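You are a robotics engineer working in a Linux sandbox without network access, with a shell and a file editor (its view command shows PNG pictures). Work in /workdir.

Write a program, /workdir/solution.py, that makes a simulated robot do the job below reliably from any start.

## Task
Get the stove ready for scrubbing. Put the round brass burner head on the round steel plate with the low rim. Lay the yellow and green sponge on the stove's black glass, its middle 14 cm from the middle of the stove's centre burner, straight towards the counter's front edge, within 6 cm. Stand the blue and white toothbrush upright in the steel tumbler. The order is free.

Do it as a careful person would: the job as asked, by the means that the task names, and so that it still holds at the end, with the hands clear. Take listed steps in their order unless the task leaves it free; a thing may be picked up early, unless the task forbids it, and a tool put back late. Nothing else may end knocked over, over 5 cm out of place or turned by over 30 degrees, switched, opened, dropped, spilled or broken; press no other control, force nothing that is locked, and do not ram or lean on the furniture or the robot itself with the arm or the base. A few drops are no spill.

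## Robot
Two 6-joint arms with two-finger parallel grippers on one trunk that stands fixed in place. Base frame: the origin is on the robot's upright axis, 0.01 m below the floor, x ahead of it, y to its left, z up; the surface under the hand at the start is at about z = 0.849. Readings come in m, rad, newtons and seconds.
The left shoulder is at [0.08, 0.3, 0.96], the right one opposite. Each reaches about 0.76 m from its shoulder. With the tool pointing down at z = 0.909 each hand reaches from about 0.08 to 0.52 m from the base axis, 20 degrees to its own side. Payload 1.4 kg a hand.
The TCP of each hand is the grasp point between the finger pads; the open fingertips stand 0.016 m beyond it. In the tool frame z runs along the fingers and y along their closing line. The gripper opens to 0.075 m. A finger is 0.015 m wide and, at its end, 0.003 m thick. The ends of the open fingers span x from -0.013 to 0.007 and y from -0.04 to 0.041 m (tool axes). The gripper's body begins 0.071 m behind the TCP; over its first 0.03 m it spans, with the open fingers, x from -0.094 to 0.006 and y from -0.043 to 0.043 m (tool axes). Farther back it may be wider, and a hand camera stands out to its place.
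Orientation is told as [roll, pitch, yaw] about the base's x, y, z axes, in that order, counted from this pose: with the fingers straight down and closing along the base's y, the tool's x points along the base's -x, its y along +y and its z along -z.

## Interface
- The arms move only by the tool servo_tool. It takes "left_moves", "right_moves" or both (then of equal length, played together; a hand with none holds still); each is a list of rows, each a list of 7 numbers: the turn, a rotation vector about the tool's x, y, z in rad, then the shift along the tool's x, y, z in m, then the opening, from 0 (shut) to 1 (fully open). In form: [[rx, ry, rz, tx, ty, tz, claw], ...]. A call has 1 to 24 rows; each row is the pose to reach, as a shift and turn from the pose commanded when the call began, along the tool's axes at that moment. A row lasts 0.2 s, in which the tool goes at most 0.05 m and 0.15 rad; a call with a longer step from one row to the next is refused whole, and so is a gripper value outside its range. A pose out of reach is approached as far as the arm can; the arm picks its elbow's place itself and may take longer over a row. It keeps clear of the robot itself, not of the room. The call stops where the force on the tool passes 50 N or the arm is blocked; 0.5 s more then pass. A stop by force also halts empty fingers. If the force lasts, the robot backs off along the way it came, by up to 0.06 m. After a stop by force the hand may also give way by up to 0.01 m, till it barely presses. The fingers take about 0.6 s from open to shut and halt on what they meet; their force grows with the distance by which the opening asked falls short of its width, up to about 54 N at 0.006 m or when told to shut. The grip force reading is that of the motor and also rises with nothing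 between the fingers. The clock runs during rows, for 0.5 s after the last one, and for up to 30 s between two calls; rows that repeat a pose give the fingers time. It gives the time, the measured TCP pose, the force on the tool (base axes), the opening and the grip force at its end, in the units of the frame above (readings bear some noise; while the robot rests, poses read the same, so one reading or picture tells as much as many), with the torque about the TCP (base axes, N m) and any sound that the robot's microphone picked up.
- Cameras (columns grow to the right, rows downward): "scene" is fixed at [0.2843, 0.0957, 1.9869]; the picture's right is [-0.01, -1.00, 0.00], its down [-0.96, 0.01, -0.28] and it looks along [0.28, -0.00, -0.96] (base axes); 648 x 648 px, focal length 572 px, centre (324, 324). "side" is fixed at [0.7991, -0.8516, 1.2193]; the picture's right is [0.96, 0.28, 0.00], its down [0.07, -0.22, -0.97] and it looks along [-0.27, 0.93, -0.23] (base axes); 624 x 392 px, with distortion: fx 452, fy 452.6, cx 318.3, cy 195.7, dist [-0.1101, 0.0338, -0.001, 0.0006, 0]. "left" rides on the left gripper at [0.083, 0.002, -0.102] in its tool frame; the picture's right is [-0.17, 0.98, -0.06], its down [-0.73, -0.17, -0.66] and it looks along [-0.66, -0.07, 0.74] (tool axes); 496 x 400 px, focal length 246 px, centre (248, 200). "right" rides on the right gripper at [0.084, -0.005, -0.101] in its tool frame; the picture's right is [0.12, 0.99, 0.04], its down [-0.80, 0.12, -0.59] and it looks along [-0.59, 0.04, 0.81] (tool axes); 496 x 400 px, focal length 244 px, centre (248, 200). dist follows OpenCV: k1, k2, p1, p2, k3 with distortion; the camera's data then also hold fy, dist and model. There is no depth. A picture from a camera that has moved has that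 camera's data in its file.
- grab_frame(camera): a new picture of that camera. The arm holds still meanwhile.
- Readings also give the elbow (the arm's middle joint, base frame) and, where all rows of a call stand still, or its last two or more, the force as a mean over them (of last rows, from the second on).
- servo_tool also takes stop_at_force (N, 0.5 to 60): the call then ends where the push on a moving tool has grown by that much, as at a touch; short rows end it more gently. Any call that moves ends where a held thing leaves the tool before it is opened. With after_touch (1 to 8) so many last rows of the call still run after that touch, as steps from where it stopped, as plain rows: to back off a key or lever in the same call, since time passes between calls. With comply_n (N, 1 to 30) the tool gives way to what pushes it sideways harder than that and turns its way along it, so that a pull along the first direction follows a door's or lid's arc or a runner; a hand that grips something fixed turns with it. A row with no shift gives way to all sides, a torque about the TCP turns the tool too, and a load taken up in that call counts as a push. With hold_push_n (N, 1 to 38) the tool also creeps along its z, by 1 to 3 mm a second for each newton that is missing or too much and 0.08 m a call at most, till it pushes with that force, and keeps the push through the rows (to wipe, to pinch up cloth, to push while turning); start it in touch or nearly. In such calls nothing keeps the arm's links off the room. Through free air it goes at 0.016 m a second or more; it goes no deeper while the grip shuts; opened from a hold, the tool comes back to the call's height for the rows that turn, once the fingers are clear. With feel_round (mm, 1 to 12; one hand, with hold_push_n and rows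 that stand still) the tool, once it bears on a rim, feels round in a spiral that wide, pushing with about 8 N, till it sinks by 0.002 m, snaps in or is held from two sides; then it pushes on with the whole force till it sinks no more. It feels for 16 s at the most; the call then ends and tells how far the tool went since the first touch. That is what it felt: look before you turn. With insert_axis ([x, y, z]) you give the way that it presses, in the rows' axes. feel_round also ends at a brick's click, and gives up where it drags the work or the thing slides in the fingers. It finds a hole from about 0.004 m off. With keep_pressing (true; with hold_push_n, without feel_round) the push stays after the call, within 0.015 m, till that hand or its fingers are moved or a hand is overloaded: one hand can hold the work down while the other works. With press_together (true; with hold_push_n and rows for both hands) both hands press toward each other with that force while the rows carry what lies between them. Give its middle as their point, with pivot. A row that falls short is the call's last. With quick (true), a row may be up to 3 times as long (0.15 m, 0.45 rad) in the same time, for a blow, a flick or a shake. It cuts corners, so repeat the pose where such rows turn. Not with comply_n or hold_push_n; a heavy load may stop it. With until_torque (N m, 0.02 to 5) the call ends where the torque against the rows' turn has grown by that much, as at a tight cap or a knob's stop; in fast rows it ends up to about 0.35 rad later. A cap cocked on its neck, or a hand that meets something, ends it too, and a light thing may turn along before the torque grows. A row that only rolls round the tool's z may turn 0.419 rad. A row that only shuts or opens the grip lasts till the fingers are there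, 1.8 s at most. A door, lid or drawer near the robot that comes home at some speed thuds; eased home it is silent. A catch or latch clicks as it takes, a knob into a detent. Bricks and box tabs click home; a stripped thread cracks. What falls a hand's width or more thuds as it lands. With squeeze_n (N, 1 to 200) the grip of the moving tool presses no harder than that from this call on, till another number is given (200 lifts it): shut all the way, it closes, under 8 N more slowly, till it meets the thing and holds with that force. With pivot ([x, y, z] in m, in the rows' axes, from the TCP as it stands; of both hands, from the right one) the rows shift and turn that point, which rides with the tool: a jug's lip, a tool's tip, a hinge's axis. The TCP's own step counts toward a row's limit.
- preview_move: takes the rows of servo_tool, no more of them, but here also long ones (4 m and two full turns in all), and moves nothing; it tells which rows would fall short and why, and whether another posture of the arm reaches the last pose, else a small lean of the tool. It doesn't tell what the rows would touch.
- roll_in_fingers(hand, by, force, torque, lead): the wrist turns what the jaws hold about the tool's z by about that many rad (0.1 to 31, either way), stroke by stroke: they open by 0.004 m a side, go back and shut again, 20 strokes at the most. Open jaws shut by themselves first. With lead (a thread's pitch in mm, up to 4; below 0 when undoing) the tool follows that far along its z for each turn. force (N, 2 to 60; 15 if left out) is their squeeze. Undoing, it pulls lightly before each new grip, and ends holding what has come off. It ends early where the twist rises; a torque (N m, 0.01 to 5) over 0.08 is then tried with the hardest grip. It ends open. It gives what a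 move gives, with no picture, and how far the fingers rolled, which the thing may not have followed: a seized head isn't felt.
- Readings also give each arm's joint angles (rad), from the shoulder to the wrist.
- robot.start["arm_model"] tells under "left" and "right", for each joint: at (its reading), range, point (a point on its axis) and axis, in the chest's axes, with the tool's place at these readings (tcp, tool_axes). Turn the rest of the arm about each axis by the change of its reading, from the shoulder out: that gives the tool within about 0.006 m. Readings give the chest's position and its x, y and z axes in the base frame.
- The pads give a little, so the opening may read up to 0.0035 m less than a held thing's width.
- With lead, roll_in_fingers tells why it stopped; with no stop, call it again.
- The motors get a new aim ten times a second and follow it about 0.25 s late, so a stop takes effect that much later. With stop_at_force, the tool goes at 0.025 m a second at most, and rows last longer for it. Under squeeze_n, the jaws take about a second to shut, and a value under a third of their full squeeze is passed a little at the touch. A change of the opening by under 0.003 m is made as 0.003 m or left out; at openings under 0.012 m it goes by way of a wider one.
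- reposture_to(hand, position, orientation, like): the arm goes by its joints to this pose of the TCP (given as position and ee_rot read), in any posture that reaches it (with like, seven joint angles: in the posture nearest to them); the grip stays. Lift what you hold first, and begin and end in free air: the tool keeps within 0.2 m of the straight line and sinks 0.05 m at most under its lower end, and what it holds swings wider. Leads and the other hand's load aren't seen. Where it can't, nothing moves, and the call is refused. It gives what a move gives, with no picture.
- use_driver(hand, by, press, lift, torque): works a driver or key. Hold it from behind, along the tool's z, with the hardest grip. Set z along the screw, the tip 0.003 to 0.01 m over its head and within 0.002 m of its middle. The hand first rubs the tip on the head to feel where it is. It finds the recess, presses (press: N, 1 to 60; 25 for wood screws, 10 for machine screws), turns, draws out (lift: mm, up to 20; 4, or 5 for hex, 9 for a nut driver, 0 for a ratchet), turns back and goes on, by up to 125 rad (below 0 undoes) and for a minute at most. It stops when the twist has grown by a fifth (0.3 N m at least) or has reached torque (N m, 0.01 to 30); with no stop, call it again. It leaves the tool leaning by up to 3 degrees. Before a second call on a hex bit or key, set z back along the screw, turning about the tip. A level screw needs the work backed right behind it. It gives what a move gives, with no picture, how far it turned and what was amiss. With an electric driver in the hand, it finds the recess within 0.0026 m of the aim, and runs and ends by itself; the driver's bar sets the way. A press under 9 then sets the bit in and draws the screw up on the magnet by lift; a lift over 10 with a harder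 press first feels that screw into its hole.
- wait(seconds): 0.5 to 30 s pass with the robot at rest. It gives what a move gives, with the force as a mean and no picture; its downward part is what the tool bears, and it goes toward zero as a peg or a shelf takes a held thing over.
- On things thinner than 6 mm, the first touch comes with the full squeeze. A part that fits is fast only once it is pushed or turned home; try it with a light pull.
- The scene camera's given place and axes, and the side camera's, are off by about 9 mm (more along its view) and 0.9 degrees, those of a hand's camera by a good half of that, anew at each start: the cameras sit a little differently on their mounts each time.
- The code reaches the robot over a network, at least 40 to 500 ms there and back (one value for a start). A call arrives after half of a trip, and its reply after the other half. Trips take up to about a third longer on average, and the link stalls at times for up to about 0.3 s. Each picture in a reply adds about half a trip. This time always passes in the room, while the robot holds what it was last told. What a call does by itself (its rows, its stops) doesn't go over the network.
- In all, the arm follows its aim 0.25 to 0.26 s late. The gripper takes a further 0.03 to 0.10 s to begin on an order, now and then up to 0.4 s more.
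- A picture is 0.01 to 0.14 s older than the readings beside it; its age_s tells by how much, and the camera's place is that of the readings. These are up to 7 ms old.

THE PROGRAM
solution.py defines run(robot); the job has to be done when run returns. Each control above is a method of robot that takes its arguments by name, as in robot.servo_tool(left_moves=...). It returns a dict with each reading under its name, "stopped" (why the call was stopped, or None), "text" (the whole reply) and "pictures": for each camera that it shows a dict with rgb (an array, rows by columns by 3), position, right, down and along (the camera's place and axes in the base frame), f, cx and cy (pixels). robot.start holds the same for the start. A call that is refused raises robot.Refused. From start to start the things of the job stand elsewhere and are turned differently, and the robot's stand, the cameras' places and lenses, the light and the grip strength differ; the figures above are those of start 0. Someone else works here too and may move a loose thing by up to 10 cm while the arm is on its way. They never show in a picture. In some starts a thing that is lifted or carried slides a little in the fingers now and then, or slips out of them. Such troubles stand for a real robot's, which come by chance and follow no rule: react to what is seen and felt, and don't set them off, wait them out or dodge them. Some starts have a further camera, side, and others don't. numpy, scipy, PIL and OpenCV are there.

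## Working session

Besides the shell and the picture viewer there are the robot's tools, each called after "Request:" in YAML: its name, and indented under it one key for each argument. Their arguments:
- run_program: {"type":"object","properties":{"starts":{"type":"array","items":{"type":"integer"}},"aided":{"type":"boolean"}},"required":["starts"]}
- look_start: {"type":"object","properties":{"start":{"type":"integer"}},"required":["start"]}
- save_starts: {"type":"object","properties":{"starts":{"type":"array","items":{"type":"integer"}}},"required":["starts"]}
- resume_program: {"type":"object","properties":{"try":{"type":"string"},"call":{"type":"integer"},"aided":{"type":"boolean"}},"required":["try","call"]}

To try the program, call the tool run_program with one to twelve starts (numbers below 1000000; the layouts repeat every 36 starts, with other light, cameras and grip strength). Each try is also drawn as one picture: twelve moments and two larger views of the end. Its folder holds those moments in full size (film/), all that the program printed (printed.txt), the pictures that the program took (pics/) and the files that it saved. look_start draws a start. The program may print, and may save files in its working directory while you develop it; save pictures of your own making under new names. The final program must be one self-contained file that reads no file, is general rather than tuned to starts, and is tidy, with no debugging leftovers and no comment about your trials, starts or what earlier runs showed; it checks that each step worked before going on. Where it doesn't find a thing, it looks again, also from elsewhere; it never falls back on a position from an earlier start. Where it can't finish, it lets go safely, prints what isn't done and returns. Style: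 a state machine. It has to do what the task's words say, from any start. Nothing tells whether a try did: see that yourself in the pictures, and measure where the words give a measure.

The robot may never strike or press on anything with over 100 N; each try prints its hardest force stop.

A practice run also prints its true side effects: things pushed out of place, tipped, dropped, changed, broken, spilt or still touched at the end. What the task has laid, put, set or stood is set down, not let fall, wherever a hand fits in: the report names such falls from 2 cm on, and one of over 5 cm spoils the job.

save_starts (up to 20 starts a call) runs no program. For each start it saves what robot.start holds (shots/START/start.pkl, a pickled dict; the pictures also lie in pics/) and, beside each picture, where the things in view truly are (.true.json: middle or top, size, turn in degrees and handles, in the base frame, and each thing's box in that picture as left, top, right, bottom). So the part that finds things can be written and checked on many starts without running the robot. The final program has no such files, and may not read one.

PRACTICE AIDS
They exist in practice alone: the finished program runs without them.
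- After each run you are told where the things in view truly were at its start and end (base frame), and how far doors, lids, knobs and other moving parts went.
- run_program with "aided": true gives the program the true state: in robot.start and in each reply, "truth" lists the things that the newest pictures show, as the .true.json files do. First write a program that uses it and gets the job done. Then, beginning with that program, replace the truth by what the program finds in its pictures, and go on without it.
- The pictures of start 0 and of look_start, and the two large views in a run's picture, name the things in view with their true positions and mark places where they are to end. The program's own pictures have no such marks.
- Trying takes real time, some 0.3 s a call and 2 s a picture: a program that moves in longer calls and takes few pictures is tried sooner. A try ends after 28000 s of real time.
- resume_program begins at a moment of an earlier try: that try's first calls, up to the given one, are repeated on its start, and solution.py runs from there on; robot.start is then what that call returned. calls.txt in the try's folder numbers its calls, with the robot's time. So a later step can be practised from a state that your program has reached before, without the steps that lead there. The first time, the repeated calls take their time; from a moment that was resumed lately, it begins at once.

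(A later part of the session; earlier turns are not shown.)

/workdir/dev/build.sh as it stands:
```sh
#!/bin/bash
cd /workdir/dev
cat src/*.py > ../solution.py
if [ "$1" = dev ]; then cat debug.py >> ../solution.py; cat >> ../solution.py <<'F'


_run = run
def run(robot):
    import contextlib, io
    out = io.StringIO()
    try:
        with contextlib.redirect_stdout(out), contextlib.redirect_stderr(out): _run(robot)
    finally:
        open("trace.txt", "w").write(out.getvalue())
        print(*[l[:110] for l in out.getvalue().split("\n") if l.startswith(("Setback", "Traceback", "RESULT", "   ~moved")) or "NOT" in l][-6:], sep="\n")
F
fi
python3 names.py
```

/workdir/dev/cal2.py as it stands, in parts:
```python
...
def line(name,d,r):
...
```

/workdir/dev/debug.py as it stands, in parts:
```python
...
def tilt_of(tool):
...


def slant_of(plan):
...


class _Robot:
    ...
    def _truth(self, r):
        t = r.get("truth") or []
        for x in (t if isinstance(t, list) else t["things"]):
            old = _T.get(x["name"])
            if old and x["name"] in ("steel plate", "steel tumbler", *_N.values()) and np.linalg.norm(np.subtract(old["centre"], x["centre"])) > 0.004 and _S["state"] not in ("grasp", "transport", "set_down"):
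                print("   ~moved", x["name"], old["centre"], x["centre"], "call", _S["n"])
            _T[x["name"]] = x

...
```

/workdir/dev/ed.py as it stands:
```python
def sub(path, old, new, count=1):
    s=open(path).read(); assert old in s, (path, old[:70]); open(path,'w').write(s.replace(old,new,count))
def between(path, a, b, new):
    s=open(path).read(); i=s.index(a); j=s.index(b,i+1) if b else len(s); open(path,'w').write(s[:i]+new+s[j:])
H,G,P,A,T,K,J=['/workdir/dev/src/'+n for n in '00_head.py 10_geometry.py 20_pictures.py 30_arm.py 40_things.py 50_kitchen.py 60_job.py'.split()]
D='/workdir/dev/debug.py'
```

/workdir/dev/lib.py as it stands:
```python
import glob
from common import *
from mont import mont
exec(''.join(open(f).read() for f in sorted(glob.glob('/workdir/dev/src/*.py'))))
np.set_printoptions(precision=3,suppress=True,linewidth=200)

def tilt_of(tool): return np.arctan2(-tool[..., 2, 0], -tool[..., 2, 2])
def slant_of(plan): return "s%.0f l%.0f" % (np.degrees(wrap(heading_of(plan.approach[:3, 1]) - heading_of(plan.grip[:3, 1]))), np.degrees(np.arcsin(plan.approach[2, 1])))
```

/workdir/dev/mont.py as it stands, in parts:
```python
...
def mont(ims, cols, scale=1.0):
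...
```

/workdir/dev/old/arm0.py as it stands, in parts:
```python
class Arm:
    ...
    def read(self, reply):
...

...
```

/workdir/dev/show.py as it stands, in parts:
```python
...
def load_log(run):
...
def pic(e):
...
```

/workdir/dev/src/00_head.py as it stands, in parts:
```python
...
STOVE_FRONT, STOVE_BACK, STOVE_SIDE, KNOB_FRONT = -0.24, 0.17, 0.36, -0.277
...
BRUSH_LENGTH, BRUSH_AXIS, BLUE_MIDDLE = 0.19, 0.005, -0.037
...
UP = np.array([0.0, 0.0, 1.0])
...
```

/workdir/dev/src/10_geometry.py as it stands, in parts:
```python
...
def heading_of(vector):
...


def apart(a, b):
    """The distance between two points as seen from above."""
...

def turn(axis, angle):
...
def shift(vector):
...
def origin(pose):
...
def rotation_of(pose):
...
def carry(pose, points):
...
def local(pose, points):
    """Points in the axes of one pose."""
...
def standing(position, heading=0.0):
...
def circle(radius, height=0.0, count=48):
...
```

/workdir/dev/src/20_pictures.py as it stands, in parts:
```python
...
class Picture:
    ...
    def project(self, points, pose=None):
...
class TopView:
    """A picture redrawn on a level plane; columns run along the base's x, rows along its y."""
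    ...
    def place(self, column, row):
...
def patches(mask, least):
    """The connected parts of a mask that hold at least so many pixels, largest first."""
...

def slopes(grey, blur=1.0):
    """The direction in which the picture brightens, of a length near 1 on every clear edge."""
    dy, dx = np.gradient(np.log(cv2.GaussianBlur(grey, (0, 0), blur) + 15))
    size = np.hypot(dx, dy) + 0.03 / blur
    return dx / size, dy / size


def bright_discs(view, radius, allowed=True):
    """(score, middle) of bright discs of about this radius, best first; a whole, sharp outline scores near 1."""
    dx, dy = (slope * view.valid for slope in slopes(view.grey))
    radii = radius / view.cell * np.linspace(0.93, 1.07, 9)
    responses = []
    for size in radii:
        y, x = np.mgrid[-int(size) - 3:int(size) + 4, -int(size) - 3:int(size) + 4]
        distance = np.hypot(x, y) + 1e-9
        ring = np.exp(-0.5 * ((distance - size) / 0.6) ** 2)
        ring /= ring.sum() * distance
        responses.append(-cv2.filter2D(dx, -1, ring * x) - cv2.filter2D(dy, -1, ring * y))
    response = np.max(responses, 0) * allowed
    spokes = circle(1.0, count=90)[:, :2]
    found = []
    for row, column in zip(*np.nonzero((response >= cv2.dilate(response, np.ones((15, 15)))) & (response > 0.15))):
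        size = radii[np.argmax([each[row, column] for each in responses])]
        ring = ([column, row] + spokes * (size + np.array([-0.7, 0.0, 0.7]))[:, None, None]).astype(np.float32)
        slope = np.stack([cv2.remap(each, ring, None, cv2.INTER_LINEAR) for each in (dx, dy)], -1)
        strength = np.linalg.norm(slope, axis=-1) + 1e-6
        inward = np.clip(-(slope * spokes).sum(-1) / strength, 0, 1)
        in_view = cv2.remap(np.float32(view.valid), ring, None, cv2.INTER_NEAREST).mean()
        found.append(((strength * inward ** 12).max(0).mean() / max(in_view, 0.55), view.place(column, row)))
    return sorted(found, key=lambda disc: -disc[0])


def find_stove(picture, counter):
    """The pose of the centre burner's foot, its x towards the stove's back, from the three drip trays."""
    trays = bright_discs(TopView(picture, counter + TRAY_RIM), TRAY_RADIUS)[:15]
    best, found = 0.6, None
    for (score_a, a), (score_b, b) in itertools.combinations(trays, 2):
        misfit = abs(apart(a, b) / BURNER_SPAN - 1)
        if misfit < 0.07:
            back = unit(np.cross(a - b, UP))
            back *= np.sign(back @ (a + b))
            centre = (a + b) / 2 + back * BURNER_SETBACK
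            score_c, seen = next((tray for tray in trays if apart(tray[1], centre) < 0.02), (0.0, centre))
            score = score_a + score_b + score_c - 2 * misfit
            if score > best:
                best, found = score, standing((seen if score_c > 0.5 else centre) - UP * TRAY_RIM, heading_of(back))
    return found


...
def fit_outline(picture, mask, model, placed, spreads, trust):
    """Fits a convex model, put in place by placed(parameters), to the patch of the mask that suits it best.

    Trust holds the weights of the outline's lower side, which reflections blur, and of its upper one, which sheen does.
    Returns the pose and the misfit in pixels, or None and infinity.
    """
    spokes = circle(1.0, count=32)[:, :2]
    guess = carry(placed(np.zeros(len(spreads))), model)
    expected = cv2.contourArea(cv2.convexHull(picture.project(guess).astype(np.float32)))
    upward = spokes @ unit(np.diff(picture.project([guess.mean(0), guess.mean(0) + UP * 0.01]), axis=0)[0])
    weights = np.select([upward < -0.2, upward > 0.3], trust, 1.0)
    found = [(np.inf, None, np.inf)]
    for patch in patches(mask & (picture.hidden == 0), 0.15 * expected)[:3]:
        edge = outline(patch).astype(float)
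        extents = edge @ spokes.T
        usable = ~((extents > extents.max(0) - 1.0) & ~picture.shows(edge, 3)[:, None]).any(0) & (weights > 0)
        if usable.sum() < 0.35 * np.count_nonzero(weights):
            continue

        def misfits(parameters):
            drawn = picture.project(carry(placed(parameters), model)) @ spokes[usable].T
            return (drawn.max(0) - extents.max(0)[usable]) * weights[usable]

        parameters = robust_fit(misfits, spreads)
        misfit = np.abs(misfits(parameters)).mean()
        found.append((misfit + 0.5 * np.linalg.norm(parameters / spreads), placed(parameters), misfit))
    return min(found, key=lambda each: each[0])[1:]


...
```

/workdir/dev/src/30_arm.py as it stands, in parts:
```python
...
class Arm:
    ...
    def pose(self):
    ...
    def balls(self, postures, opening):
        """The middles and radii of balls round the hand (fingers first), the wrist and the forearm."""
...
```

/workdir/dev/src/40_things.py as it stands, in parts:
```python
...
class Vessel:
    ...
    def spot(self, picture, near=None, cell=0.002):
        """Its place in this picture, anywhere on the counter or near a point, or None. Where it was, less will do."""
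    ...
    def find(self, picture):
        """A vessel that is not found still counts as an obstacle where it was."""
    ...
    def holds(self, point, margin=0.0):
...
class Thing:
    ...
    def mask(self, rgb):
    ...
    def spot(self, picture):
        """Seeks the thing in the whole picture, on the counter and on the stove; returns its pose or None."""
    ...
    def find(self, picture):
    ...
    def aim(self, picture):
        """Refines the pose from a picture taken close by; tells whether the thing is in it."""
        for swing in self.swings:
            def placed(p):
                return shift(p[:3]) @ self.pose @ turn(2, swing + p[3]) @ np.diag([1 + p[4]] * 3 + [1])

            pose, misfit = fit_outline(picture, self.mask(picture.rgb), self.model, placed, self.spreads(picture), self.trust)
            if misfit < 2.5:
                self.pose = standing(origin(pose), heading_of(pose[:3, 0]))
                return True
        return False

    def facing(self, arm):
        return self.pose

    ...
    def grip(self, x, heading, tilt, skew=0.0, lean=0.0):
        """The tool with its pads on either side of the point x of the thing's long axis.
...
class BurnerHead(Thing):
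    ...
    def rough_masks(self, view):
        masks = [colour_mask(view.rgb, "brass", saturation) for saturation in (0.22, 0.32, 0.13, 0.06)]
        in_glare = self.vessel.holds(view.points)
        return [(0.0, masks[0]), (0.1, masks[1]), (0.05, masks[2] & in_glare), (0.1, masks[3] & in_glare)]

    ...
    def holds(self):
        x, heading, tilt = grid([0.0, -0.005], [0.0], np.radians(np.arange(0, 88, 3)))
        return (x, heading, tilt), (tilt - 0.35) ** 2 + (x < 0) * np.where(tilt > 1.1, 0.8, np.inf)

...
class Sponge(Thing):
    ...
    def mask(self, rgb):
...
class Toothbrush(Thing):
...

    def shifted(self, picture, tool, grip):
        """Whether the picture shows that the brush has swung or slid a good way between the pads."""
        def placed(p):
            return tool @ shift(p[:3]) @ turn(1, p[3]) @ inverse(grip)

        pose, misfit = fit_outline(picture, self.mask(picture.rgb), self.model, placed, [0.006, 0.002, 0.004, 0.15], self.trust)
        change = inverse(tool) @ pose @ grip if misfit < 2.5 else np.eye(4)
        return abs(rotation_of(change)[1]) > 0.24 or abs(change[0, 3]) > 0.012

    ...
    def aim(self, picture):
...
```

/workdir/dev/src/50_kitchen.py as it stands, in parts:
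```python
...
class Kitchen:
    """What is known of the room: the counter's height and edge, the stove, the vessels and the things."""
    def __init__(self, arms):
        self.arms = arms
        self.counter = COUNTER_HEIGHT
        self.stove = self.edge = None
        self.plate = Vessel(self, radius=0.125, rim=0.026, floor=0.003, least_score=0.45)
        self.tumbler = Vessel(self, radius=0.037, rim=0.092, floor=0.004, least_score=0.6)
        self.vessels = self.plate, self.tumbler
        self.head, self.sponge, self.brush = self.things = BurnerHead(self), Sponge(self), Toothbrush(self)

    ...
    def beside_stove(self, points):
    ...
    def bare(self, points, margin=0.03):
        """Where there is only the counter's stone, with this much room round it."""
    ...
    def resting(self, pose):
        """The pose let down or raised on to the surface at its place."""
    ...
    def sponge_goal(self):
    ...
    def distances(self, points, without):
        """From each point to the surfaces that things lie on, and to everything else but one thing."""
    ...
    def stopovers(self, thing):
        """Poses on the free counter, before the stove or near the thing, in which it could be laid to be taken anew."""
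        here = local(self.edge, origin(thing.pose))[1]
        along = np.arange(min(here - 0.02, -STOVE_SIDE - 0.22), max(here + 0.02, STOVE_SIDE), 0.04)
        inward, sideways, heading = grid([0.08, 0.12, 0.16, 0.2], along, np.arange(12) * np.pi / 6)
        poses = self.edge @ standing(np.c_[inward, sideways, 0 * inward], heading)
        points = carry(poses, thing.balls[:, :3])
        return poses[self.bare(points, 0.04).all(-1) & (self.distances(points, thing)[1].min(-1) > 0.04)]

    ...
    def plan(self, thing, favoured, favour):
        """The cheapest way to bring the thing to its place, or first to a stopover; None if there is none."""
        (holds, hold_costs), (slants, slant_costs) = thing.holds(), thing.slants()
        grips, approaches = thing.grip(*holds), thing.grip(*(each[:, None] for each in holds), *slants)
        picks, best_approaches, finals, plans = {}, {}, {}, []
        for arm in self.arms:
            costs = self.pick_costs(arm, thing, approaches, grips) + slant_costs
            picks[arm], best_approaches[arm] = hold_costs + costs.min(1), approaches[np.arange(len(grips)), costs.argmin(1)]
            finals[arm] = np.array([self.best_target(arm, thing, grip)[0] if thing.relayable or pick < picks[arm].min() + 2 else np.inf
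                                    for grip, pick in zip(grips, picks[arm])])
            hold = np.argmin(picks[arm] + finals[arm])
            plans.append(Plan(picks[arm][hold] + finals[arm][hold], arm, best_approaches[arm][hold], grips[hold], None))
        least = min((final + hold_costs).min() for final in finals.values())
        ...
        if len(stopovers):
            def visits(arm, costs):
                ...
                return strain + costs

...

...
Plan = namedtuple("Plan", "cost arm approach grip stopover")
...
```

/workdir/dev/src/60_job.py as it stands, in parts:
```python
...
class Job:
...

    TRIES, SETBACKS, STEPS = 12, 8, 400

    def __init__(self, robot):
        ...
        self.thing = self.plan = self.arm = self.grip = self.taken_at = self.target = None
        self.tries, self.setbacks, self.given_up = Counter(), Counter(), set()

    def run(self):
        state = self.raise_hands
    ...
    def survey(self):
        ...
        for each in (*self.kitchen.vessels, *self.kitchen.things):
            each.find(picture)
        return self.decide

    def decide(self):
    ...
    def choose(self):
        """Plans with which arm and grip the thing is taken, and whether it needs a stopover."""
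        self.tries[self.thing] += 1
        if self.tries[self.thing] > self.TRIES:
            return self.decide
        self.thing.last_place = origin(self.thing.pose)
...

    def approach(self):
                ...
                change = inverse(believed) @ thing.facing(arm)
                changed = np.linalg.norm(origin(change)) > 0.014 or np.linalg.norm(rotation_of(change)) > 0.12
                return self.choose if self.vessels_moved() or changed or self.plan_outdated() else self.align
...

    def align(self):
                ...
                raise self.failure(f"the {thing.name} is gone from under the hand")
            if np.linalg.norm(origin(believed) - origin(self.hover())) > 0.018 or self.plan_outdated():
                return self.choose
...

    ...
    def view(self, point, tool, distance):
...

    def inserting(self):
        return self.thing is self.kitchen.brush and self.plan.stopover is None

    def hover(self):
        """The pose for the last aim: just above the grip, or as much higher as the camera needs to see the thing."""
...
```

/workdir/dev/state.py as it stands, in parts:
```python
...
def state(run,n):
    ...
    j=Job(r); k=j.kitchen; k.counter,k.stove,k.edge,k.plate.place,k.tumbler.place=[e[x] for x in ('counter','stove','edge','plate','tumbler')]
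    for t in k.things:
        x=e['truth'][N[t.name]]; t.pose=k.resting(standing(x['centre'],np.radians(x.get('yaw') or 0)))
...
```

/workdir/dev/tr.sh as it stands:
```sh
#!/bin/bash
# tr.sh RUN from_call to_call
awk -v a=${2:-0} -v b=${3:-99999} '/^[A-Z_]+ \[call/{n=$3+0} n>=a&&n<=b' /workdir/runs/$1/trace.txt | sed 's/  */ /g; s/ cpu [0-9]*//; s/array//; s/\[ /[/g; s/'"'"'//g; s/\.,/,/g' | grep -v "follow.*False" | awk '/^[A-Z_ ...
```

```bash
cd /workdir/dev && python3 - <<'E'
from ed import *
sub(K,"-STOVE_SIDE - 0.22)","-STOVE_SIDE - 0.34)")
sub(K,"poses[self.bare(points, 0.04).all(-1)","poses[self.bare(points, 0.03).all(-1)")
E
cat > drops.py <<'E'
"""drops.py thing n seed: plans for random landing places"""
from state import *
import time
import matplotlib; matplotlib.use('Agg'); import matplotlib.pyplot as plt
E
python3 -c "import matplotlib" 2>&1; cat > drops.py <<'E'
"""drops.py thing n: plans for random landing places"""
from state import *
import time
rng=np.random.default_rng(1); ims=[]; name=sys.argv[1]; n=int(sys.argv[2]); tot=Counter(); tmax=0
for run in ('018_start22','018_start23','018_start25','018_start28','018_start15','016_start13'):
    j=state(run,30); k=j.kitchen; t=getattr(k,name); a=origin(t.pose); b=k.sponge_goal() if name=='sponge' else t.vessel.place
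    if name!='head': k.head.pose=k.resting(shift(k.plate.place))
    if name=='brush': k.sponge.pose=shift(k.sponge_goal())
    im=np.full((500,500,3),255,np.uint8); px=lambda p:(int(250-(p[1]-(a+b)[1]/2)*800),int(250-(p[0]-(a+b)[0]/2)*800))
    for v in k.vessels: cv2.circle(im,px(v.place),int(v.radius*800),(0,0,0),1)
    cv2.line(im,*map(px,carry(k.edge,np.array([[0,-1,0],[0,1,0.]]))),(0,0,0)); cv2.line(im,*map(px,carry(k.stove,np.array([[STOVE_FRONT,-.36,0],[STOVE_FRONT,.36,0.]]))),(0,0,0))
    m=0
    while m<n:
        p=a+(b-a)*rng.random()+rng.normal(0,.06,3); t.pose=k.resting(standing(p,rng.uniform(0,6.3))); pts=carry(t.pose,t.balls[:,:3])
        s,o=k.distances(pts,t)
        if (np.minimum(s+.003,o)<t.balls[:,3]).any() or local(k.edge,p)[0]<.02: continue
        m+=1; t0=time.time(); pl=k.plan(t,None,0); tmax=max(tmax,time.time()-t0); kind=0 if pl is None else 1 if pl.cost>12 else 2; tot[kind]+=1
        col=[(0,0,255),(0,160,255),(0,170,0)][kind]
        if name=='head': cv2.circle(im,px(p),5,col,-1)
        else: cv2.line(im,px(origin(t.pose@shift([-.04,0,0]))),px(origin(t.pose@shift([.04,0,0]))),col,2); cv2.circle(im,px(origin(t.pose@shift([.04,0,0]))),3,col,-1)
    ims.append(im)
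print(name,dict(tot),tmax); cv2.imwrite(f'd_{name}.png',mont(ims,6,.52))
E
(python3 drops.py brush 25 & (python3 drops.py head 30; python3 drops.py sponge 20); wait); python3 -c "
import cv2,numpy as np
cv2.imwrite('m1.png',np.vstack([cv2.imread(f'd_{n}.png') for n in ('brush','head','sponge')]))"
```

```text
Traceback (most recent call last):
  File "<string>", line 1, in <module>
    import matplotlib
ModuleNotFoundError: No module named 'matplotlib'Traceback (most recent call last):
  File "/workdir/dev/drops.py", line 10, in <module>
    for v in k.vessels: cv2.circle(im,px(v.place),int(v.radius*800),(0,0,0),1)
                                      ~~^^^^^^^^^
  File "/workdir/dev/drops.py", line 9, in <lambda>
    im=np.full((500,500,3),255,np.uint8); px=lambda p:(int(250-(p[1]-(a+b)[1]/2)*800),int(250-(p[0]-(a+b)[0]/2)*800))
                                                                ~^^^
TypeError: 'NoneType' object is not subscriptable
Traceback (most recent call last):
  File "/workdir/dev/drops.py", line 10, in <module>
    for v in k.vessels: cv2.circle(im,px(v.place),int(v.radius*800),(0,0,0),1)
                                      ~~^^^^^^^^^
  File "/workdir/dev/drops.py", line 9, in <lambda>
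    im=np.full((500,500,3),255,np.uint8); px=lambda p:(int(250-(p[1]-(a+b)[1]/2)*800),int(250-(p[0]-(a+b)[0]/2)*800))
                                                                      ~^~
TypeError: unsupported operand type(s) for +: 'float' and 'NoneType'
Traceback (most recent call last):
  File "/workdir/dev/drops.py", line 10, in <module>
    for v in k.vessels: cv2.circle(im,px(v.place),int(v.radius*800),(0,0,0),1)
                                      ~~^^^^^^^^^
  File "/workdir/dev/drops.py", line 9, in <lambda>
    im=np.full((500,500,3),255,np.uint8); px=lambda p:(int(250-(p[1]-(a+b)[1]/2)*800),int(250-(p[0]-(a+b)[0]/2)*800))
                                                                ~^^^
TypeError: 'NoneType' object is not subscriptable
[ WARN:0@0.006] global loadsave.cpp:275 findDecoder imread_('d_brush.png'): can't open/read file: check file path/integrity
[ WARN:0@0.006] global loadsave.cpp:275 findDecoder imread_('d_head.png'): can't open/read file: check file path/integrity
[ WARN:0@0.006] global loadsave.cpp:275 findDecoder imread_('d_sponge.png'): can't open/read file: check file path/integrity
Traceback (most recent call last):
  File "<string>", line 3, in <module>
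    cv2.imwrite('m1.png',np.vstack([cv2.imread(f'd_{n}.png') for n in ('brush','head','sponge')]))
    ~~~~~~~~~~~^^^^^^^^^^^^^^^^^^^^^^^^^^^^^^^^^^^^^^^^^^^^^^^^^^^^^^^^^^^^^^^^^^^^^^^^^^^^^^^^^^^
cv2.error: OpenCV(4.12.0) :-1: error: (-5:Bad argument) in function 'imwrite'
> Overload resolution failed:
>  - img data type = object is not supported
>  - Expected Ptr<cv::UMat> for argument 'img'
```

View /workdir/dev/m1.png

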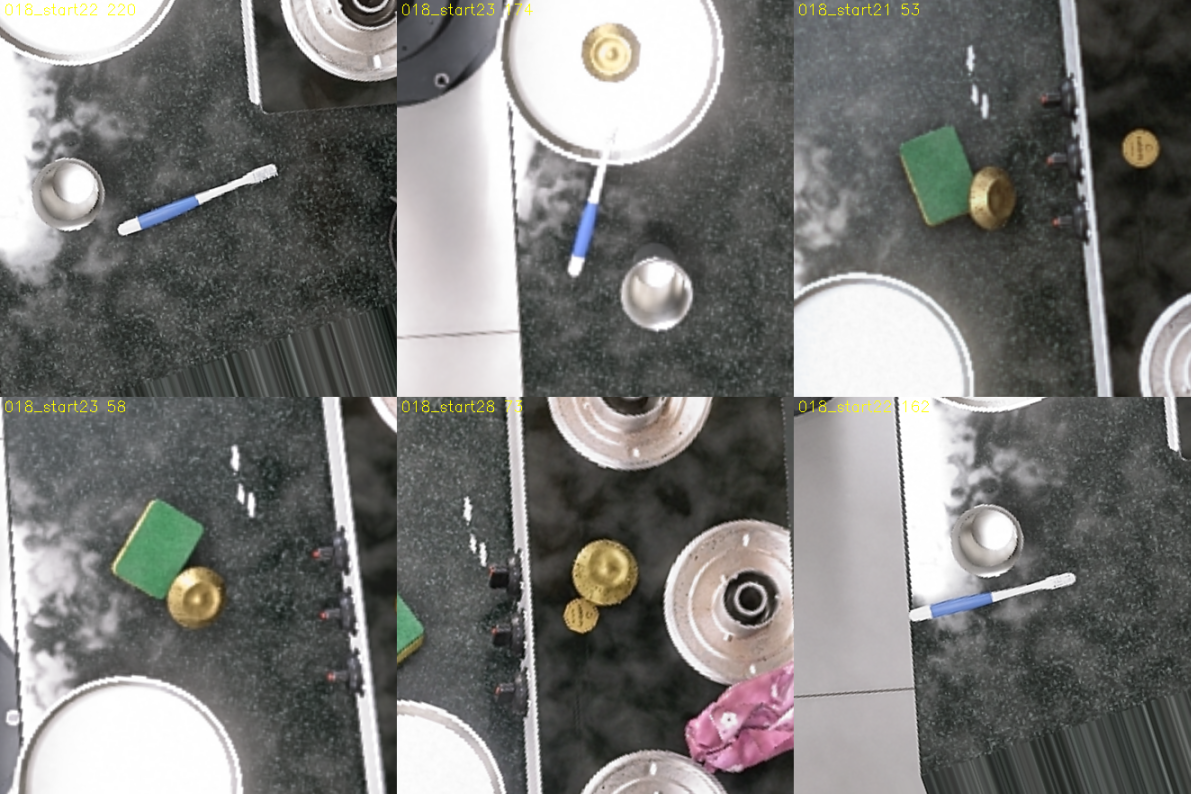

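```bash
cd /workdir/dev && python3 - <<'E'
from ed import *
sub('state.py',"    for t in k.things:","    if k.tumbler.place is None: k.tumbler.place=np.r_[e['truth']['steel tumbler']['centre'][:2],k.counter]\n    for t in k.things:")
E
(python3 drops.py brush 25 & (python3 drops.py head 30; python3 drops.py sponge 20); wait) 2>&1 | tail -5; python3 -c "
import cv2,numpy as np
cv2.imwrite('m1.png',np.vstack([cv2.imread(f'd_{n}.png') for n in ('brush','head','sponge')]))"
```

```text
<string>:837: RuntimeWarning: invalid value encountered in multiply
head {0: 180} 0.0709986686706543
brush {2: 149, 1: 1} 1.0472791194915771
sponge {2: 98, 0: 22} 4.043748140335083
```

View /workdir/dev/m1.png

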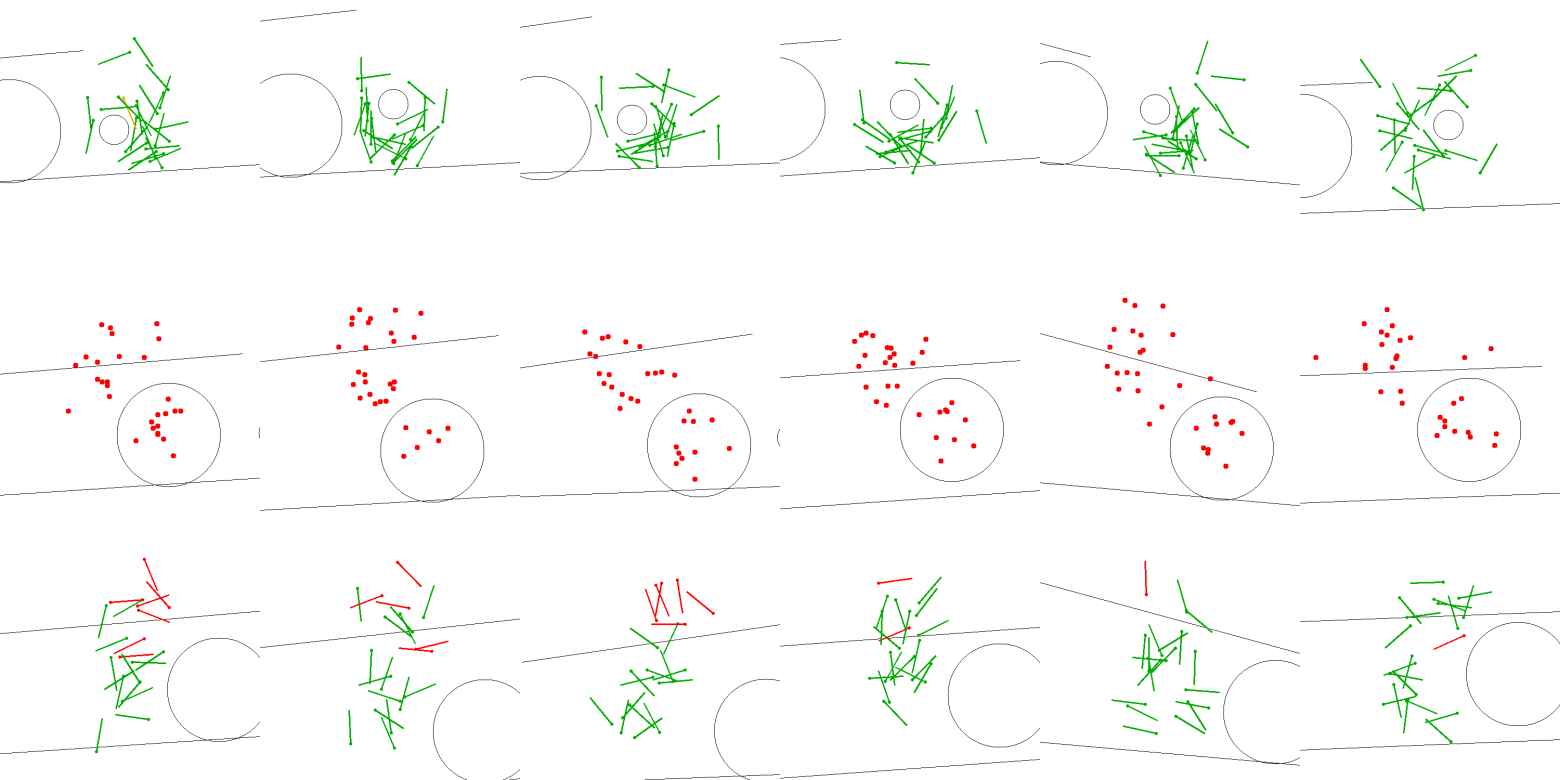

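```bash
cd /workdir/dev && python3 - <<'E'
from ed import *
sub(T,"(x < 0) * np.where(tilt > 1.1, 0.8, np.inf)","np.select([x == 0, tilt > 1.1], [0.0, 0.8], np.inf)")
# head next to the sticker
sub(P,"def slopes(",'''def filled(mask):
    """The mask without holes."""
    contours = cv2.findContours(mask.astype(np.uint8), cv2.RETR_EXTERNAL, cv2.CHAIN_APPROX_SIMPLE)[0]
    return cv2.drawContours(np.zeros(mask.shape, np.uint8), contours, -1, 1, cv2.FILLED)


def core(mask, corners):
    """The parts of a mask into which a convex shape with these corners fits; smaller neighbours drop off."""
    corners = corners - corners.mean(0)
    half = np.ceil(np.abs(corners).max(0)).astype(int)
    hull = cv2.convexHull(np.round(np.vstack([corners, -corners]) + half).astype(np.int32))
    shape = cv2.fillConvexPoly(np.zeros(2 * half[::-1] + 1, np.uint8), hull, 1)
    return cv2.morphologyEx(filled(mask), cv2.MORPH_OPEN, shape) > 0


def slopes(''')
between(P,"    expected = cv2.contourArea(","    upward =",'''    hull = cv2.convexHull(picture.project(guess).astype(np.float32))[:, 0]
    candidates = patches(mask & (picture.hidden == 0), 0.15 * cv2.contourArea(hull))[:3]
    if candidates and np.ptp(hull, axis=0).max() < 300:
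        candidates += patches(core(candidates[0], 0.65 * hull), 1)[:1]
''')
sub(P,"    for patch in patches(mask & (picture.hidden == 0), 0.15 * expected)[:3]:","    for patch in candidates:")
between(T,"        return [(0.0, masks[0]), (0.1, masks[1])","    def facing",'''        alone = core(masks[0], circle(0.023 / view.cell)[:, :2])
        return [(0.0, masks[0]), (0.1, masks[1]), (0.1, alone), (0.05, masks[2] & in_glare), (0.1, masks[3] & in_glare)]

''')
# a brush across the rim
sub(T,"                self.pose = standing(origin(pose), heading_of(pose[:3, 0]))\n                return True\n        return False\n",
'''                self.pose = self.settled(standing(origin(pose), heading_of(pose[:3, 0])))
                return True
        return False

    def settled(self, pose):
        """How the thing lies whose place and heading are those of this level pose."""
        return pose

    def propped(self):
        return self.pose[2, 3] > self.kitchen.resting(self.pose)[2, 3] + 0.011 or self.pose[2, 2] < 0.999
''')
sub(T,"    def shifted(self, picture, tool, grip):",'''    def settled(self, pose):
        """Across the plate's rim the brush is propped up, its longer end down."""
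        plate, flat = self.kitchen.plate, self.kitchen.resting(pose)
        along = np.linspace(-0.082, 0.082, 42)
        inside = np.broadcast_to(plate.holds(carry(pose, np.outer(along, [1, 0, 0]))), along.shape)
        crossings = along[1:][inside[1:] != inside[:-1]]
        if len(crossings) == 0:
            return flat if self.propped() else pose
        if len(crossings) == 2:
            return shift(UP * plate.rim) @ flat
        end = -np.sign(crossings[0]) * BRUSH_LENGTH / 2
        return flat @ shift([end, 0, 0]) @ turn(1, plate.rim / (end - crossings[0])) @ shift([-end, 0, 0])

    def shifted(self, picture, tool, grip):''')
# tolerance grows with the number of plans made in a row
sub(J,"                changed = np.linalg.norm(origin(change)) > 0.014 or np.linalg.norm(rotation_of(change)) > 0.12",
      "                changed = max(np.linalg.norm(origin(change)) / 0.014, np.linalg.norm(rotation_of(change)) / 0.12) > self.tolerance()")
sub(J,"origin(self.hover())) > 0.018 or","origin(self.hover())) > 0.018 * self.tolerance() or")
sub(J,"    def inserting(self):",'''    def tolerance(self):
        """A thing that lies askew looks different from each side, so each new plan in a row is kept more firmly."""
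        return max(1.0, self.plans_in_a_row - 1.0)

    def inserting(self):''')
sub(J,"        self.tries, self.setbacks, self.given_up = Counter(), Counter(), set()\n","        self.tries, self.setbacks, self.given_up = Counter(), Counter(), set()\n        self.plans_in_a_row = 0\n")
sub(J,"            each.find(picture)\n        return self.decide","            each.find(picture)\n        self.plans_in_a_row = 0\n        return self.decide")
sub(J,"        self.tries[self.thing] += 1\n        if self.tries[self.thing] > self.TRIES:","        self.tries[self.thing] += 1\n        self.plans_in_a_row += 1\n        if self.tries[self.thing] > self.TRIES:")
sub(J,"TRIES, SETBACKS, STEPS = 12, 8, 400","TRIES, SETBACKS, STEPS = 20, 8, 500")
E
python3 drops.py head 30 | tail -3; cat > a.py <<'E'
from state import *
ims=[]
for run,n in (('018_start22',28),('018_start22',162),('016_start22',28)):
    e=next(e for e in load_log(run) if e['n']>=n and e['cam']=='scene'); p=pic(e)
    t=e['truth']['steel tumbler']; v=TopView(p,e['counter']+.092,np.array(t['centre']),.08,.002); print([(round(s,2),m-t['centre']) for s,m in bright_discs(v,.037)])
    ims.append(cv2.resize(v.rgb.astype(np.uint8)[::-1,:,::-1],(260,260),interpolation=cv2.INTER_CUBIC))
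j=state('018_start28',73); e=next(e for e in load_log('018_start28') if e['n']>=73 and e['cam']=='scene'); print(origin(j.kitchen.head.spot(pic(e))),e['truth']['small burner head']['centre'])
cv2.imwrite('m1.png',np.vstack([cv2.imread('d_head.png'),np.hstack(ims+ims)]))
E
python3 a.py; cat aims.py | head -30
```

```text
head {2: 152, 0: 28} 5.233247756958008
[(np.float64(0.3), array([-0.06 , -0.038,  0.041])), (np.float64(0.24), array([ 0.064, -0.026,  0.041])), (np.float64(0.22), array([ 0.074, -0.074,  0.041])), (np.float64(0.22), array([0.04 , 0.062, 0.041])), (np.float64(0.2), array([ 0.012, -0.016,  0.041])), (np.float64(0.19), array([-0.052, -0.058,  0.041])), (np.float64(0.19), array([-0.048,  0.062,  0.041])), (np.float64(0.16), array([0.066, 0.066, 0.041])), (np.float64(0.15), array([ 0.044, -0.062,  0.041])), (np.float64(0.13), array([-0.018, -0.04 ,  0.041])), (np.float64(0.1), array([-0.042,  0.038,  0.041])), (np.float64(0.09), array([-0.068,  0.026,  0.041])), (np.float64(0.09), array([0.012, 0.038, 0.041]))]
[(np.float64(0.3), array([-0.056, -0.032,  0.042])), (np.float64(0.24), array([ 0.066, -0.02 ,  0.042])), (np.float64(0.21), array([ 0.014, -0.01 ,  0.042])), (np.float64(0.21), array([ 0.072, -0.074,  0.042])), (np.float64(0.19), array([-0.046,  0.066,  0.042])), (np.float64(0.18), array([0.066, 0.066, 0.042])), (np.float64(0.15), array([ 0.05 , -0.05 ,  0.042])), (np.float64(0.14), array([-0.046, -0.062,  0.042])), (np.float64(0.12), array([-0.014, -0.034,  0.042])), (np.float64(0.12), array([ 0.05 , -0.072,  0.042])), (np.float64(0.1), array([0.014, 0.04 , 0.042])), (np.float64(0.09), array([-0.038,  0.044,  0.042])), (np.float64(0.08), array([ 0.074, -0.038,  0.042]))]
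[(np.float64(0.32), array([-0.058, -0.038,  0.041])), (np.float64(0.24), array([ 0.064, -0.026,  0.041])), (np.float64(0.23), array([0.042, 0.062, 0.041])), (np.float64(0.2), array([ 0.014, -0.016,  0.041])), (np.float64(0.19), array([-0.048,  0.06 ,  0.041])), (np.float64(0.19), array([ 0.074, -0.074,  0.041])), (np.float64(0.17), array([0.066, 0.066, 0.041])), (np.float64(0.17), array([-0.044, -0.062,  0.041])), (np.float64(0.15), array([ 0.048, -0.06 ,  0.041])), (np.float64(0.12), array([-0.016, -0.04 ,  0.041])), (np.float64(0.11), array([-0.068,  0.024,  0.041])), (np.float64(0.1), array([0.012, 0.036, 0.041])), (np.float64(0.1), array([-0.04 ,  0.038,  0.041]))]
[0.685 0.552 0.937] [0.675, 0.526, 0.95]
"""aims.py THING RUNS: re-run aim on all logged hand pictures"""
from show import *
name=sys.argv[1]; N={"burner head": "small burner head", "sponge": "sponge", "toothbrush": "old toothbrush"}
np.set_printoptions(formatter={'float':lambda v:'%.0f'%v})
for run in sys.argv[2:]:
    run=run.split('/')[-1]; out=[]
    for e in load_log(run):
        if e['cam']!='scene' and e['thing']==name and e['believed'] is not None and e['grip'] is None and e['state'] in('approach','align') and len(out)<4:
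            t=C[name](Kitchen([])); t.pose=e['believed']; t.evidence=9
            import lib; f=lib.fit_outline; r=[]
            lib.fit_outline=lambda *a: (r.append(f(*a)),r[-1])[1]
            ok=t.aim(pic(e)); lib.fit_outline=f
            out.append('%.1f %s h%.0f'%(r[-1][1],(origin(t.pose)-e['truth'][N[name]]['centre'])[:2]*1000,np.degrees(heading_of(t.pose[:3,0]))))
    print(run,*out,sep=' | ')
```

View /workdir/dev/m1.png

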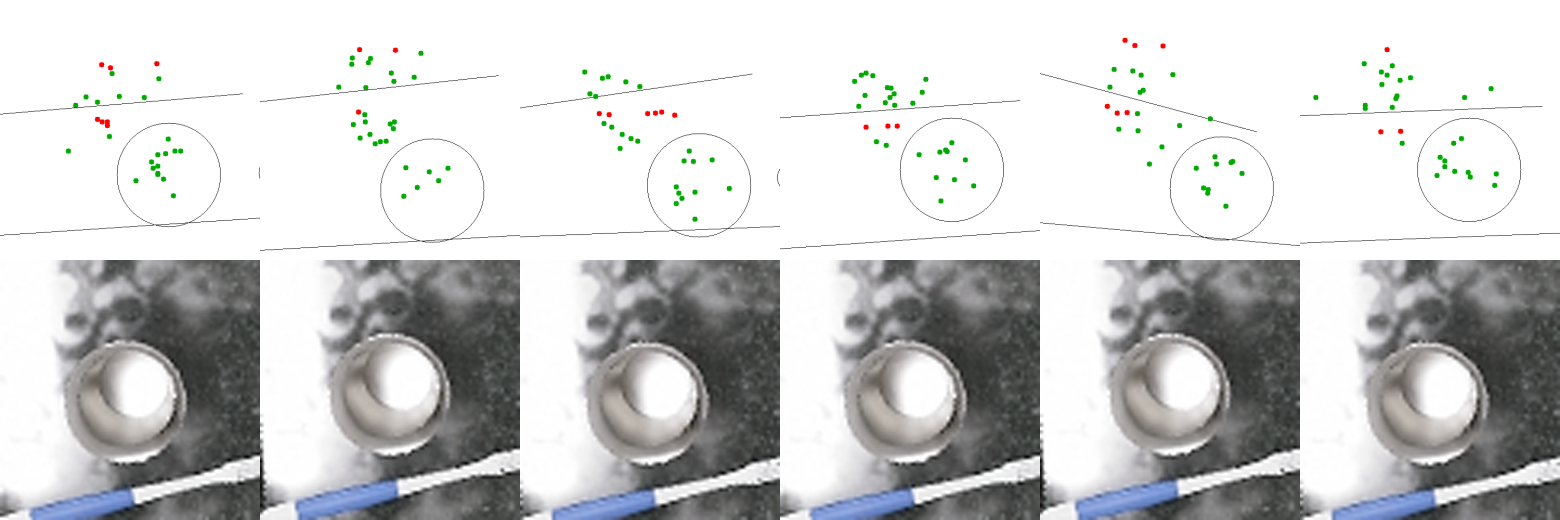

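```bash
cd /workdir/dev && cp src/20_pictures.py /tmp/p_old.py && python3 - <<'E'
from ed import *
between(P,"def bright_discs(","def find_stove(",'''def bright_discs(view, radius, allowed=True):
    """(score, middle) of discs of about this radius, best first; a whole, sharp outline scores near 1.

    A disc is brighter than its ground, except where that glares.
    """
    dx, dy = (slope * view.valid for slope in slopes(view.grey))
    radii = radius / view.cell * np.linspace(0.93, 1.07, 9)
    glare = np.float32(cv2.dilate(cv2.erode(view.grey, np.ones((5, 5))), np.ones((9, 9))) > 150)
    responses = []
    for size in radii:
        y, x = np.mgrid[-int(size) - 3:int(size) + 4, -int(size) - 3:int(size) + 4]
        distance = np.hypot(x, y) + 1e-9
        ring = np.exp(-0.5 * ((distance - size) / 0.6) ** 2)
        ring /= ring.sum() * distance
        plain, glaring = (-cv2.filter2D(dx * part, -1, ring * x) - cv2.filter2D(dy * part, -1, ring * y)
                          for part in (1 - glare, glare))
        responses.append(plain + np.abs(glaring))
    response = np.max(responses, 0) * allowed
    spokes = circle(1.0, count=90)[:, :2]
    found = []
    for row, column in zip(*np.nonzero((response >= cv2.dilate(response, np.ones((15, 15)))) & (response > 0.15))):
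        size = radii[np.argmax([each[row, column] for each in responses])]
        rings = ([column, row] + spokes * (size + np.array([-0.7, 0.0, 0.7, 3.0]))[:, None, None]).astype(np.float32)
        slope = np.stack([cv2.remap(each, rings[:3], None, cv2.INTER_LINEAR) for each in (dx, dy)], -1)
        strength = np.linalg.norm(slope, axis=-1) + 1e-6
        inward = -(slope * spokes).sum(-1) / strength
        inward = np.maximum(inward, -inward * (cv2.remap(view.grey, rings[3:], None, cv2.INTER_LINEAR) > 130))
        in_view = cv2.remap(np.float32(view.valid), rings[:3], None, cv2.INTER_NEAREST).mean()
        found.append(((strength * inward ** 12).max(0).mean() / max(in_view, 0.55), view.place(column, row)))
    return sorted(found, key=lambda disc: -disc[0])


''')
E
cat > discs.py <<'E'
from state import *
import lib
src=open('/tmp/p_old.py').read(); ns=dict(vars(lib)); exec(src[src.index('def bright_discs'):src.index('def find_stove')],ns)
for run in sys.argv[1:]:
    run=run.split('/')[-1]; L=[e for e in load_log(run) if e['cam']=='scene' and e['state']=='survey']; out=[]
    for e in (L[1],L[-1]):
        k=Kitchen([]); k.counter,k.stove,k.edge=e['counter'],e['stove'],e['edge']; p=pic(e)
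        for v,n in((k.tumbler,'steel tumbler'),(k.plate,'steel plate'))[:1+(e is L[1])]:
            view=TopView(p,k.counter+v.rim); c=np.array(e['truth'][n]['centre'])
            for f in(ns['bright_discs'],bright_discs):
                d=[x for x in f(view,v.radius,k.beside_stove(view.points))]; tr=[x[0] for x in d if apart(x[1],c)<.016]; fa=[x for x in d if apart(x[1],c)>=.016 and apart(x[1],np.array(e['truth']['small burner head']['centre']))>.03]
                out.append('%.0f/%.0f'%(100*max(tr+[0]),100*fa[0][0] if fa else 0))
            out.append('|')
    print(run[4:],*out)
E
(python3 discs.py ../runs/018_* > o0.txt & python3 discs.py ../runs/016_start{1,13,14,17,18,24,26,9} ../runs/012_start1? > o1.txt; wait); cat o0.txt o1.txt
```

```text
start15 84/50 84/50 | 82/25 83/27 | 77/54 77/54 |
start19 85/39 85/36 | 78/24 78/24 | 79/40 79/41 |
start20 86/35 86/35 | 72/34 75/35 | 81/34 81/34 |
start21 85/35 85/35 | 66/32 68/32 | 75/34 75/34 |
start22 0/36 61/40 | 72/33 72/33 | 0/38 63/40 |
start23 84/38 84/39 | 65/27 65/27 | 84/40 84/42 |
start25 84/36 84/36 | 67/24 68/27 | 76/35 76/35 |
start27 0/81 0/81 | 0/76 0/76 | 75/38 75/39 |
start28 78/42 78/42 | 83/24 83/28 | 72/41 72/41 |
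start29 85/39 85/39 | 73/32 73/32 | 79/40 79/41 |
start1 83/44 83/44 | 75/32 76/32 | 76/45 76/45 |
start13 82/38 82/39 | 68/26 68/27 | 77/38 77/39 |
start14 83/39 83/40 | 68/25 69/26 | 75/38 75/38 |
start17 85/51 85/53 | 70/66 70/66 | 77/56 77/56 |
start18 87/40 87/41 | 78/44 78/44 | 79/39 79/40 |
start24 87/40 87/41 | 73/31 74/31 | 79/40 79/42 |
start26 85/35 85/37 | 89/26 89/29 | 79/37 79/37 |
start9 86/39 86/40 | 68/29 68/30 | 76/34 76/35 |
start10 86/40 86/40 | 85/29 85/31 | 81/39 81/39 |
start11 83/38 83/40 | 83/26 83/26 | 78/38 78/39 |
start12 86/38 86/38 | 92/27 92/27 | 79/37 79/38 |
```

```bash
cd /workdir/dev && python3 - <<'E'
from ed import *
sub(K,"least_score=0.6)","least_score=0.57)")
sub(T,"""    def propped(self):
        return self.pose[2, 3] > self.kitchen.resting(self.pose)[2, 3] + 0.011 or self.pose[2, 2] < 0.999
""","""    def propped(self):
        return False
""")
sub(T,"    def shifted(self, picture, tool, grip):","""    def propped(self):
        return self.pose[2, 2] < 0.999 or self.pose[2, 3] > self.kitchen.resting(self.pose)[2, 3] + 0.02

    def shifted(self, picture, tool, grip):""")
sub(K,"            plans.append(Plan(picks[arm][hold] + finals[arm][hold], arm,","            cost = np.inf if thing.propped() else picks[arm][hold] + finals[arm][hold]\n            plans.append(Plan(cost, arm,")
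E
./build.sh dev; cat > a.py <<'E'
from state import *
j=state('018_start23',174); k=j.kitchen; t=k.brush
for e in [e for e in load_log('018_start23') if e['n']>=174][:9]:
    p=pic(e); tr=e['truth']['old toothbrush']
    if e['cam']=='scene':
        if e['state']=='survey': t.find(p)
        else: continue
    else: ok=t.aim(p)
    print(e['n'],e['cam'],1000*(origin(t.pose@shift(UP*.0085))-tr['centre']),np.degrees(heading_of(t.pose[:3,0]))-tr['yaw'],np.degrees(np.arcsin(t.pose[2,0])))
p=k.plan(t,None,0); print(p.cost,p.arm.hand,np.degrees(tilt_of(p.grip)),p.grip[0,3],slant_of(p),origin(p.stopover))
E
python3 a.py; python3 aims.py "burner head" ../runs/018_start2[138] ../runs/016_start1; python3 aims.py sponge ../runs/016_start1?
```

```text
174 scene [ -2.838  -6.609 -19.991] -0.9314193725585795 0.0
177 right [ -2.838  -6.609 -19.991] -0.9314193725585795 0.0
179 right [ 5.697  6.146 -1.146] -3.3198902929481164 11.54798656852822
183 right [-0.141 -2.038 -2.223] -1.2892928448576697 10.873651586424382
187 right [ 0.162 -3.547 -2.223] -1.0963419900536877 10.873651586424382
191 right [ 0.328 -1.77  -2.223] -0.38910217848527395 10.873651586424382
4.6896815542156265 right -16.0 -0.011416714374379012 s0 l0 [ 0.41  -0.336  0.855]
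018_start21 | 0.8 [5 1] h37 | 0.6 [4 5] h37 | 0.7 [3 5] h35 | 2.2 [-1 2] h88
018_start23 | 0.5 [6 -6] h179 | 0.9 [3 -2] h179 | 0.8 [14 -3] h-173 | 0.8 [-3 -2] h67
018_start28 | 3.2 [-30 -43] h180 | 0.5 [27 8] h-169 | 0.3 [29 9] h40 | 0.3 [17 4] h53
016_start1 | 0.4 [15 0] h24 | 0.6 [-3 -2] h25 | 0.7 [-3 -3] h25
016_start13 | 0.8 [-3 5] h129 | 0.2 [-4 9] h127
016_start14 | 0.1 [0 0] h56 | 0.2 [-5 -5] h57 | 0.2 [-6 -5] h57
016_start15 | 0.5 [-2 3] h151 | 0.6 [-12 12] h163 | 0.6 [-9 9] h159 | 0.4 [-11 16] h176
016_start17 | 0.2 [0 -3] h102 | 0.4 [-1 6] h102
016_start18 | 0.4 [3 -2] h141 | 0.5 [-3 5] h141 | 0.5 [-4 6] h142
```

```bash
cd /workdir/dev && W=200 ./tr.sh 018_start28 0 75 | cut -c1-330 | head -22
```

```text
RAISE 0:
MAP_R 4:
SURVE 5: found plate [3.8 18. ] tumbler [-1. 11.8] | burner err [9.8 23.4 2. ] | sponge err [4.8 25.4 2.5] | toothb err [-8.9 85.5 2.5] yaw 178;
CHOOS 8: plan burner head (cost 1.04, left, tilt 51, x -0.005, q, ([19, 47, 57, 25, 0, 0.]), skew 0 lean 0, stop, None); matches 21 of 7 pictures; calib left [0. -0.3 0.2 0. 1.3 -0.9] mount [3.9 -1. -5.5] counter 0.8368 [0.838, 0.952] ties 78 stove [3.1 -5.7] goal [695.3 484.9 936.8] edge 4.0;
SURVE 26: found plate [-0.7 -8.6] tumbler [-1.4 -11.7] | burner err [2.5 -2.8 -1.2] | sponge err [-0.6 -5.2 -0.7] | toothb err [-3.5 -13.3 -0.7] yaw -3;
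CHOOS 28: plan burner head (cost 0.80, left, tilt 45, x -0.005, q, ([17, 49, 50, 36, -0, -0.]), skew 0 lean 0, stop, None);
APPRO 28: ~moved small burner head [0.643, 0.486, 0.95] [0.675, 0.526, 0.95] call 30; aim False misfit 3.20 scale 1.006 err [-29.5 -42.8 -1.2]; aim False misfit 2.82 scale 1.008 err [-29.5 -42.8 -1.2];Setback: the burner head is not where it was seen;
RECOV 33:
SURVE 34: found plate [-0.7 -8.6] tumbler [-1.4 -11.7] | burner err [-12. -15.3 -1.2] | sponge err [-0.6 -5.2 -0.7] | toothb err [-3.5 -13.3 -0.7] yaw -3;
CHOOS 36: plan burner head (cost 1.05, left, tilt 51, x -0.005, q, ([19, 51, 51, 27, 0, 0.]), skew 0 lean 0, stop, None);
APPRO 36: aim False misfit 3.71 scale 1.009 err [-12. -15.3 -1.2]; aim False misfit 3.08 scale 1.010 err [-12. -15.3 -1.2];Setback: the burner head is not where it was seen;
RECOV 41:
SURVE 42: found plate [-0.7 -8.6] tumbler [-1.4 -11.7] | burner None | sponge err [-0.8 -4.9 -0.7] | toothb err [-3.5 -13.3 -0.7] yaw -3;
SEARC 44: found plate [-0.7 -8.6] tumbler [-1.4 -11.7] | burner None | sponge err [-0.8 -4.9 -0.7] | toothb err [-3.5 -13.3 -0.7] yaw -3; found plate [-0.7 -8.6] tumbler [-1.4 -11.7] | burner None | sponge err [-0.8 -4.9 -0.7] | toothb err [-3.5 -13.3 -0.7] yaw -3; found plate [-0.7 -8.6] tumbler [-1.4 -11.7] | burner None | spo
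```

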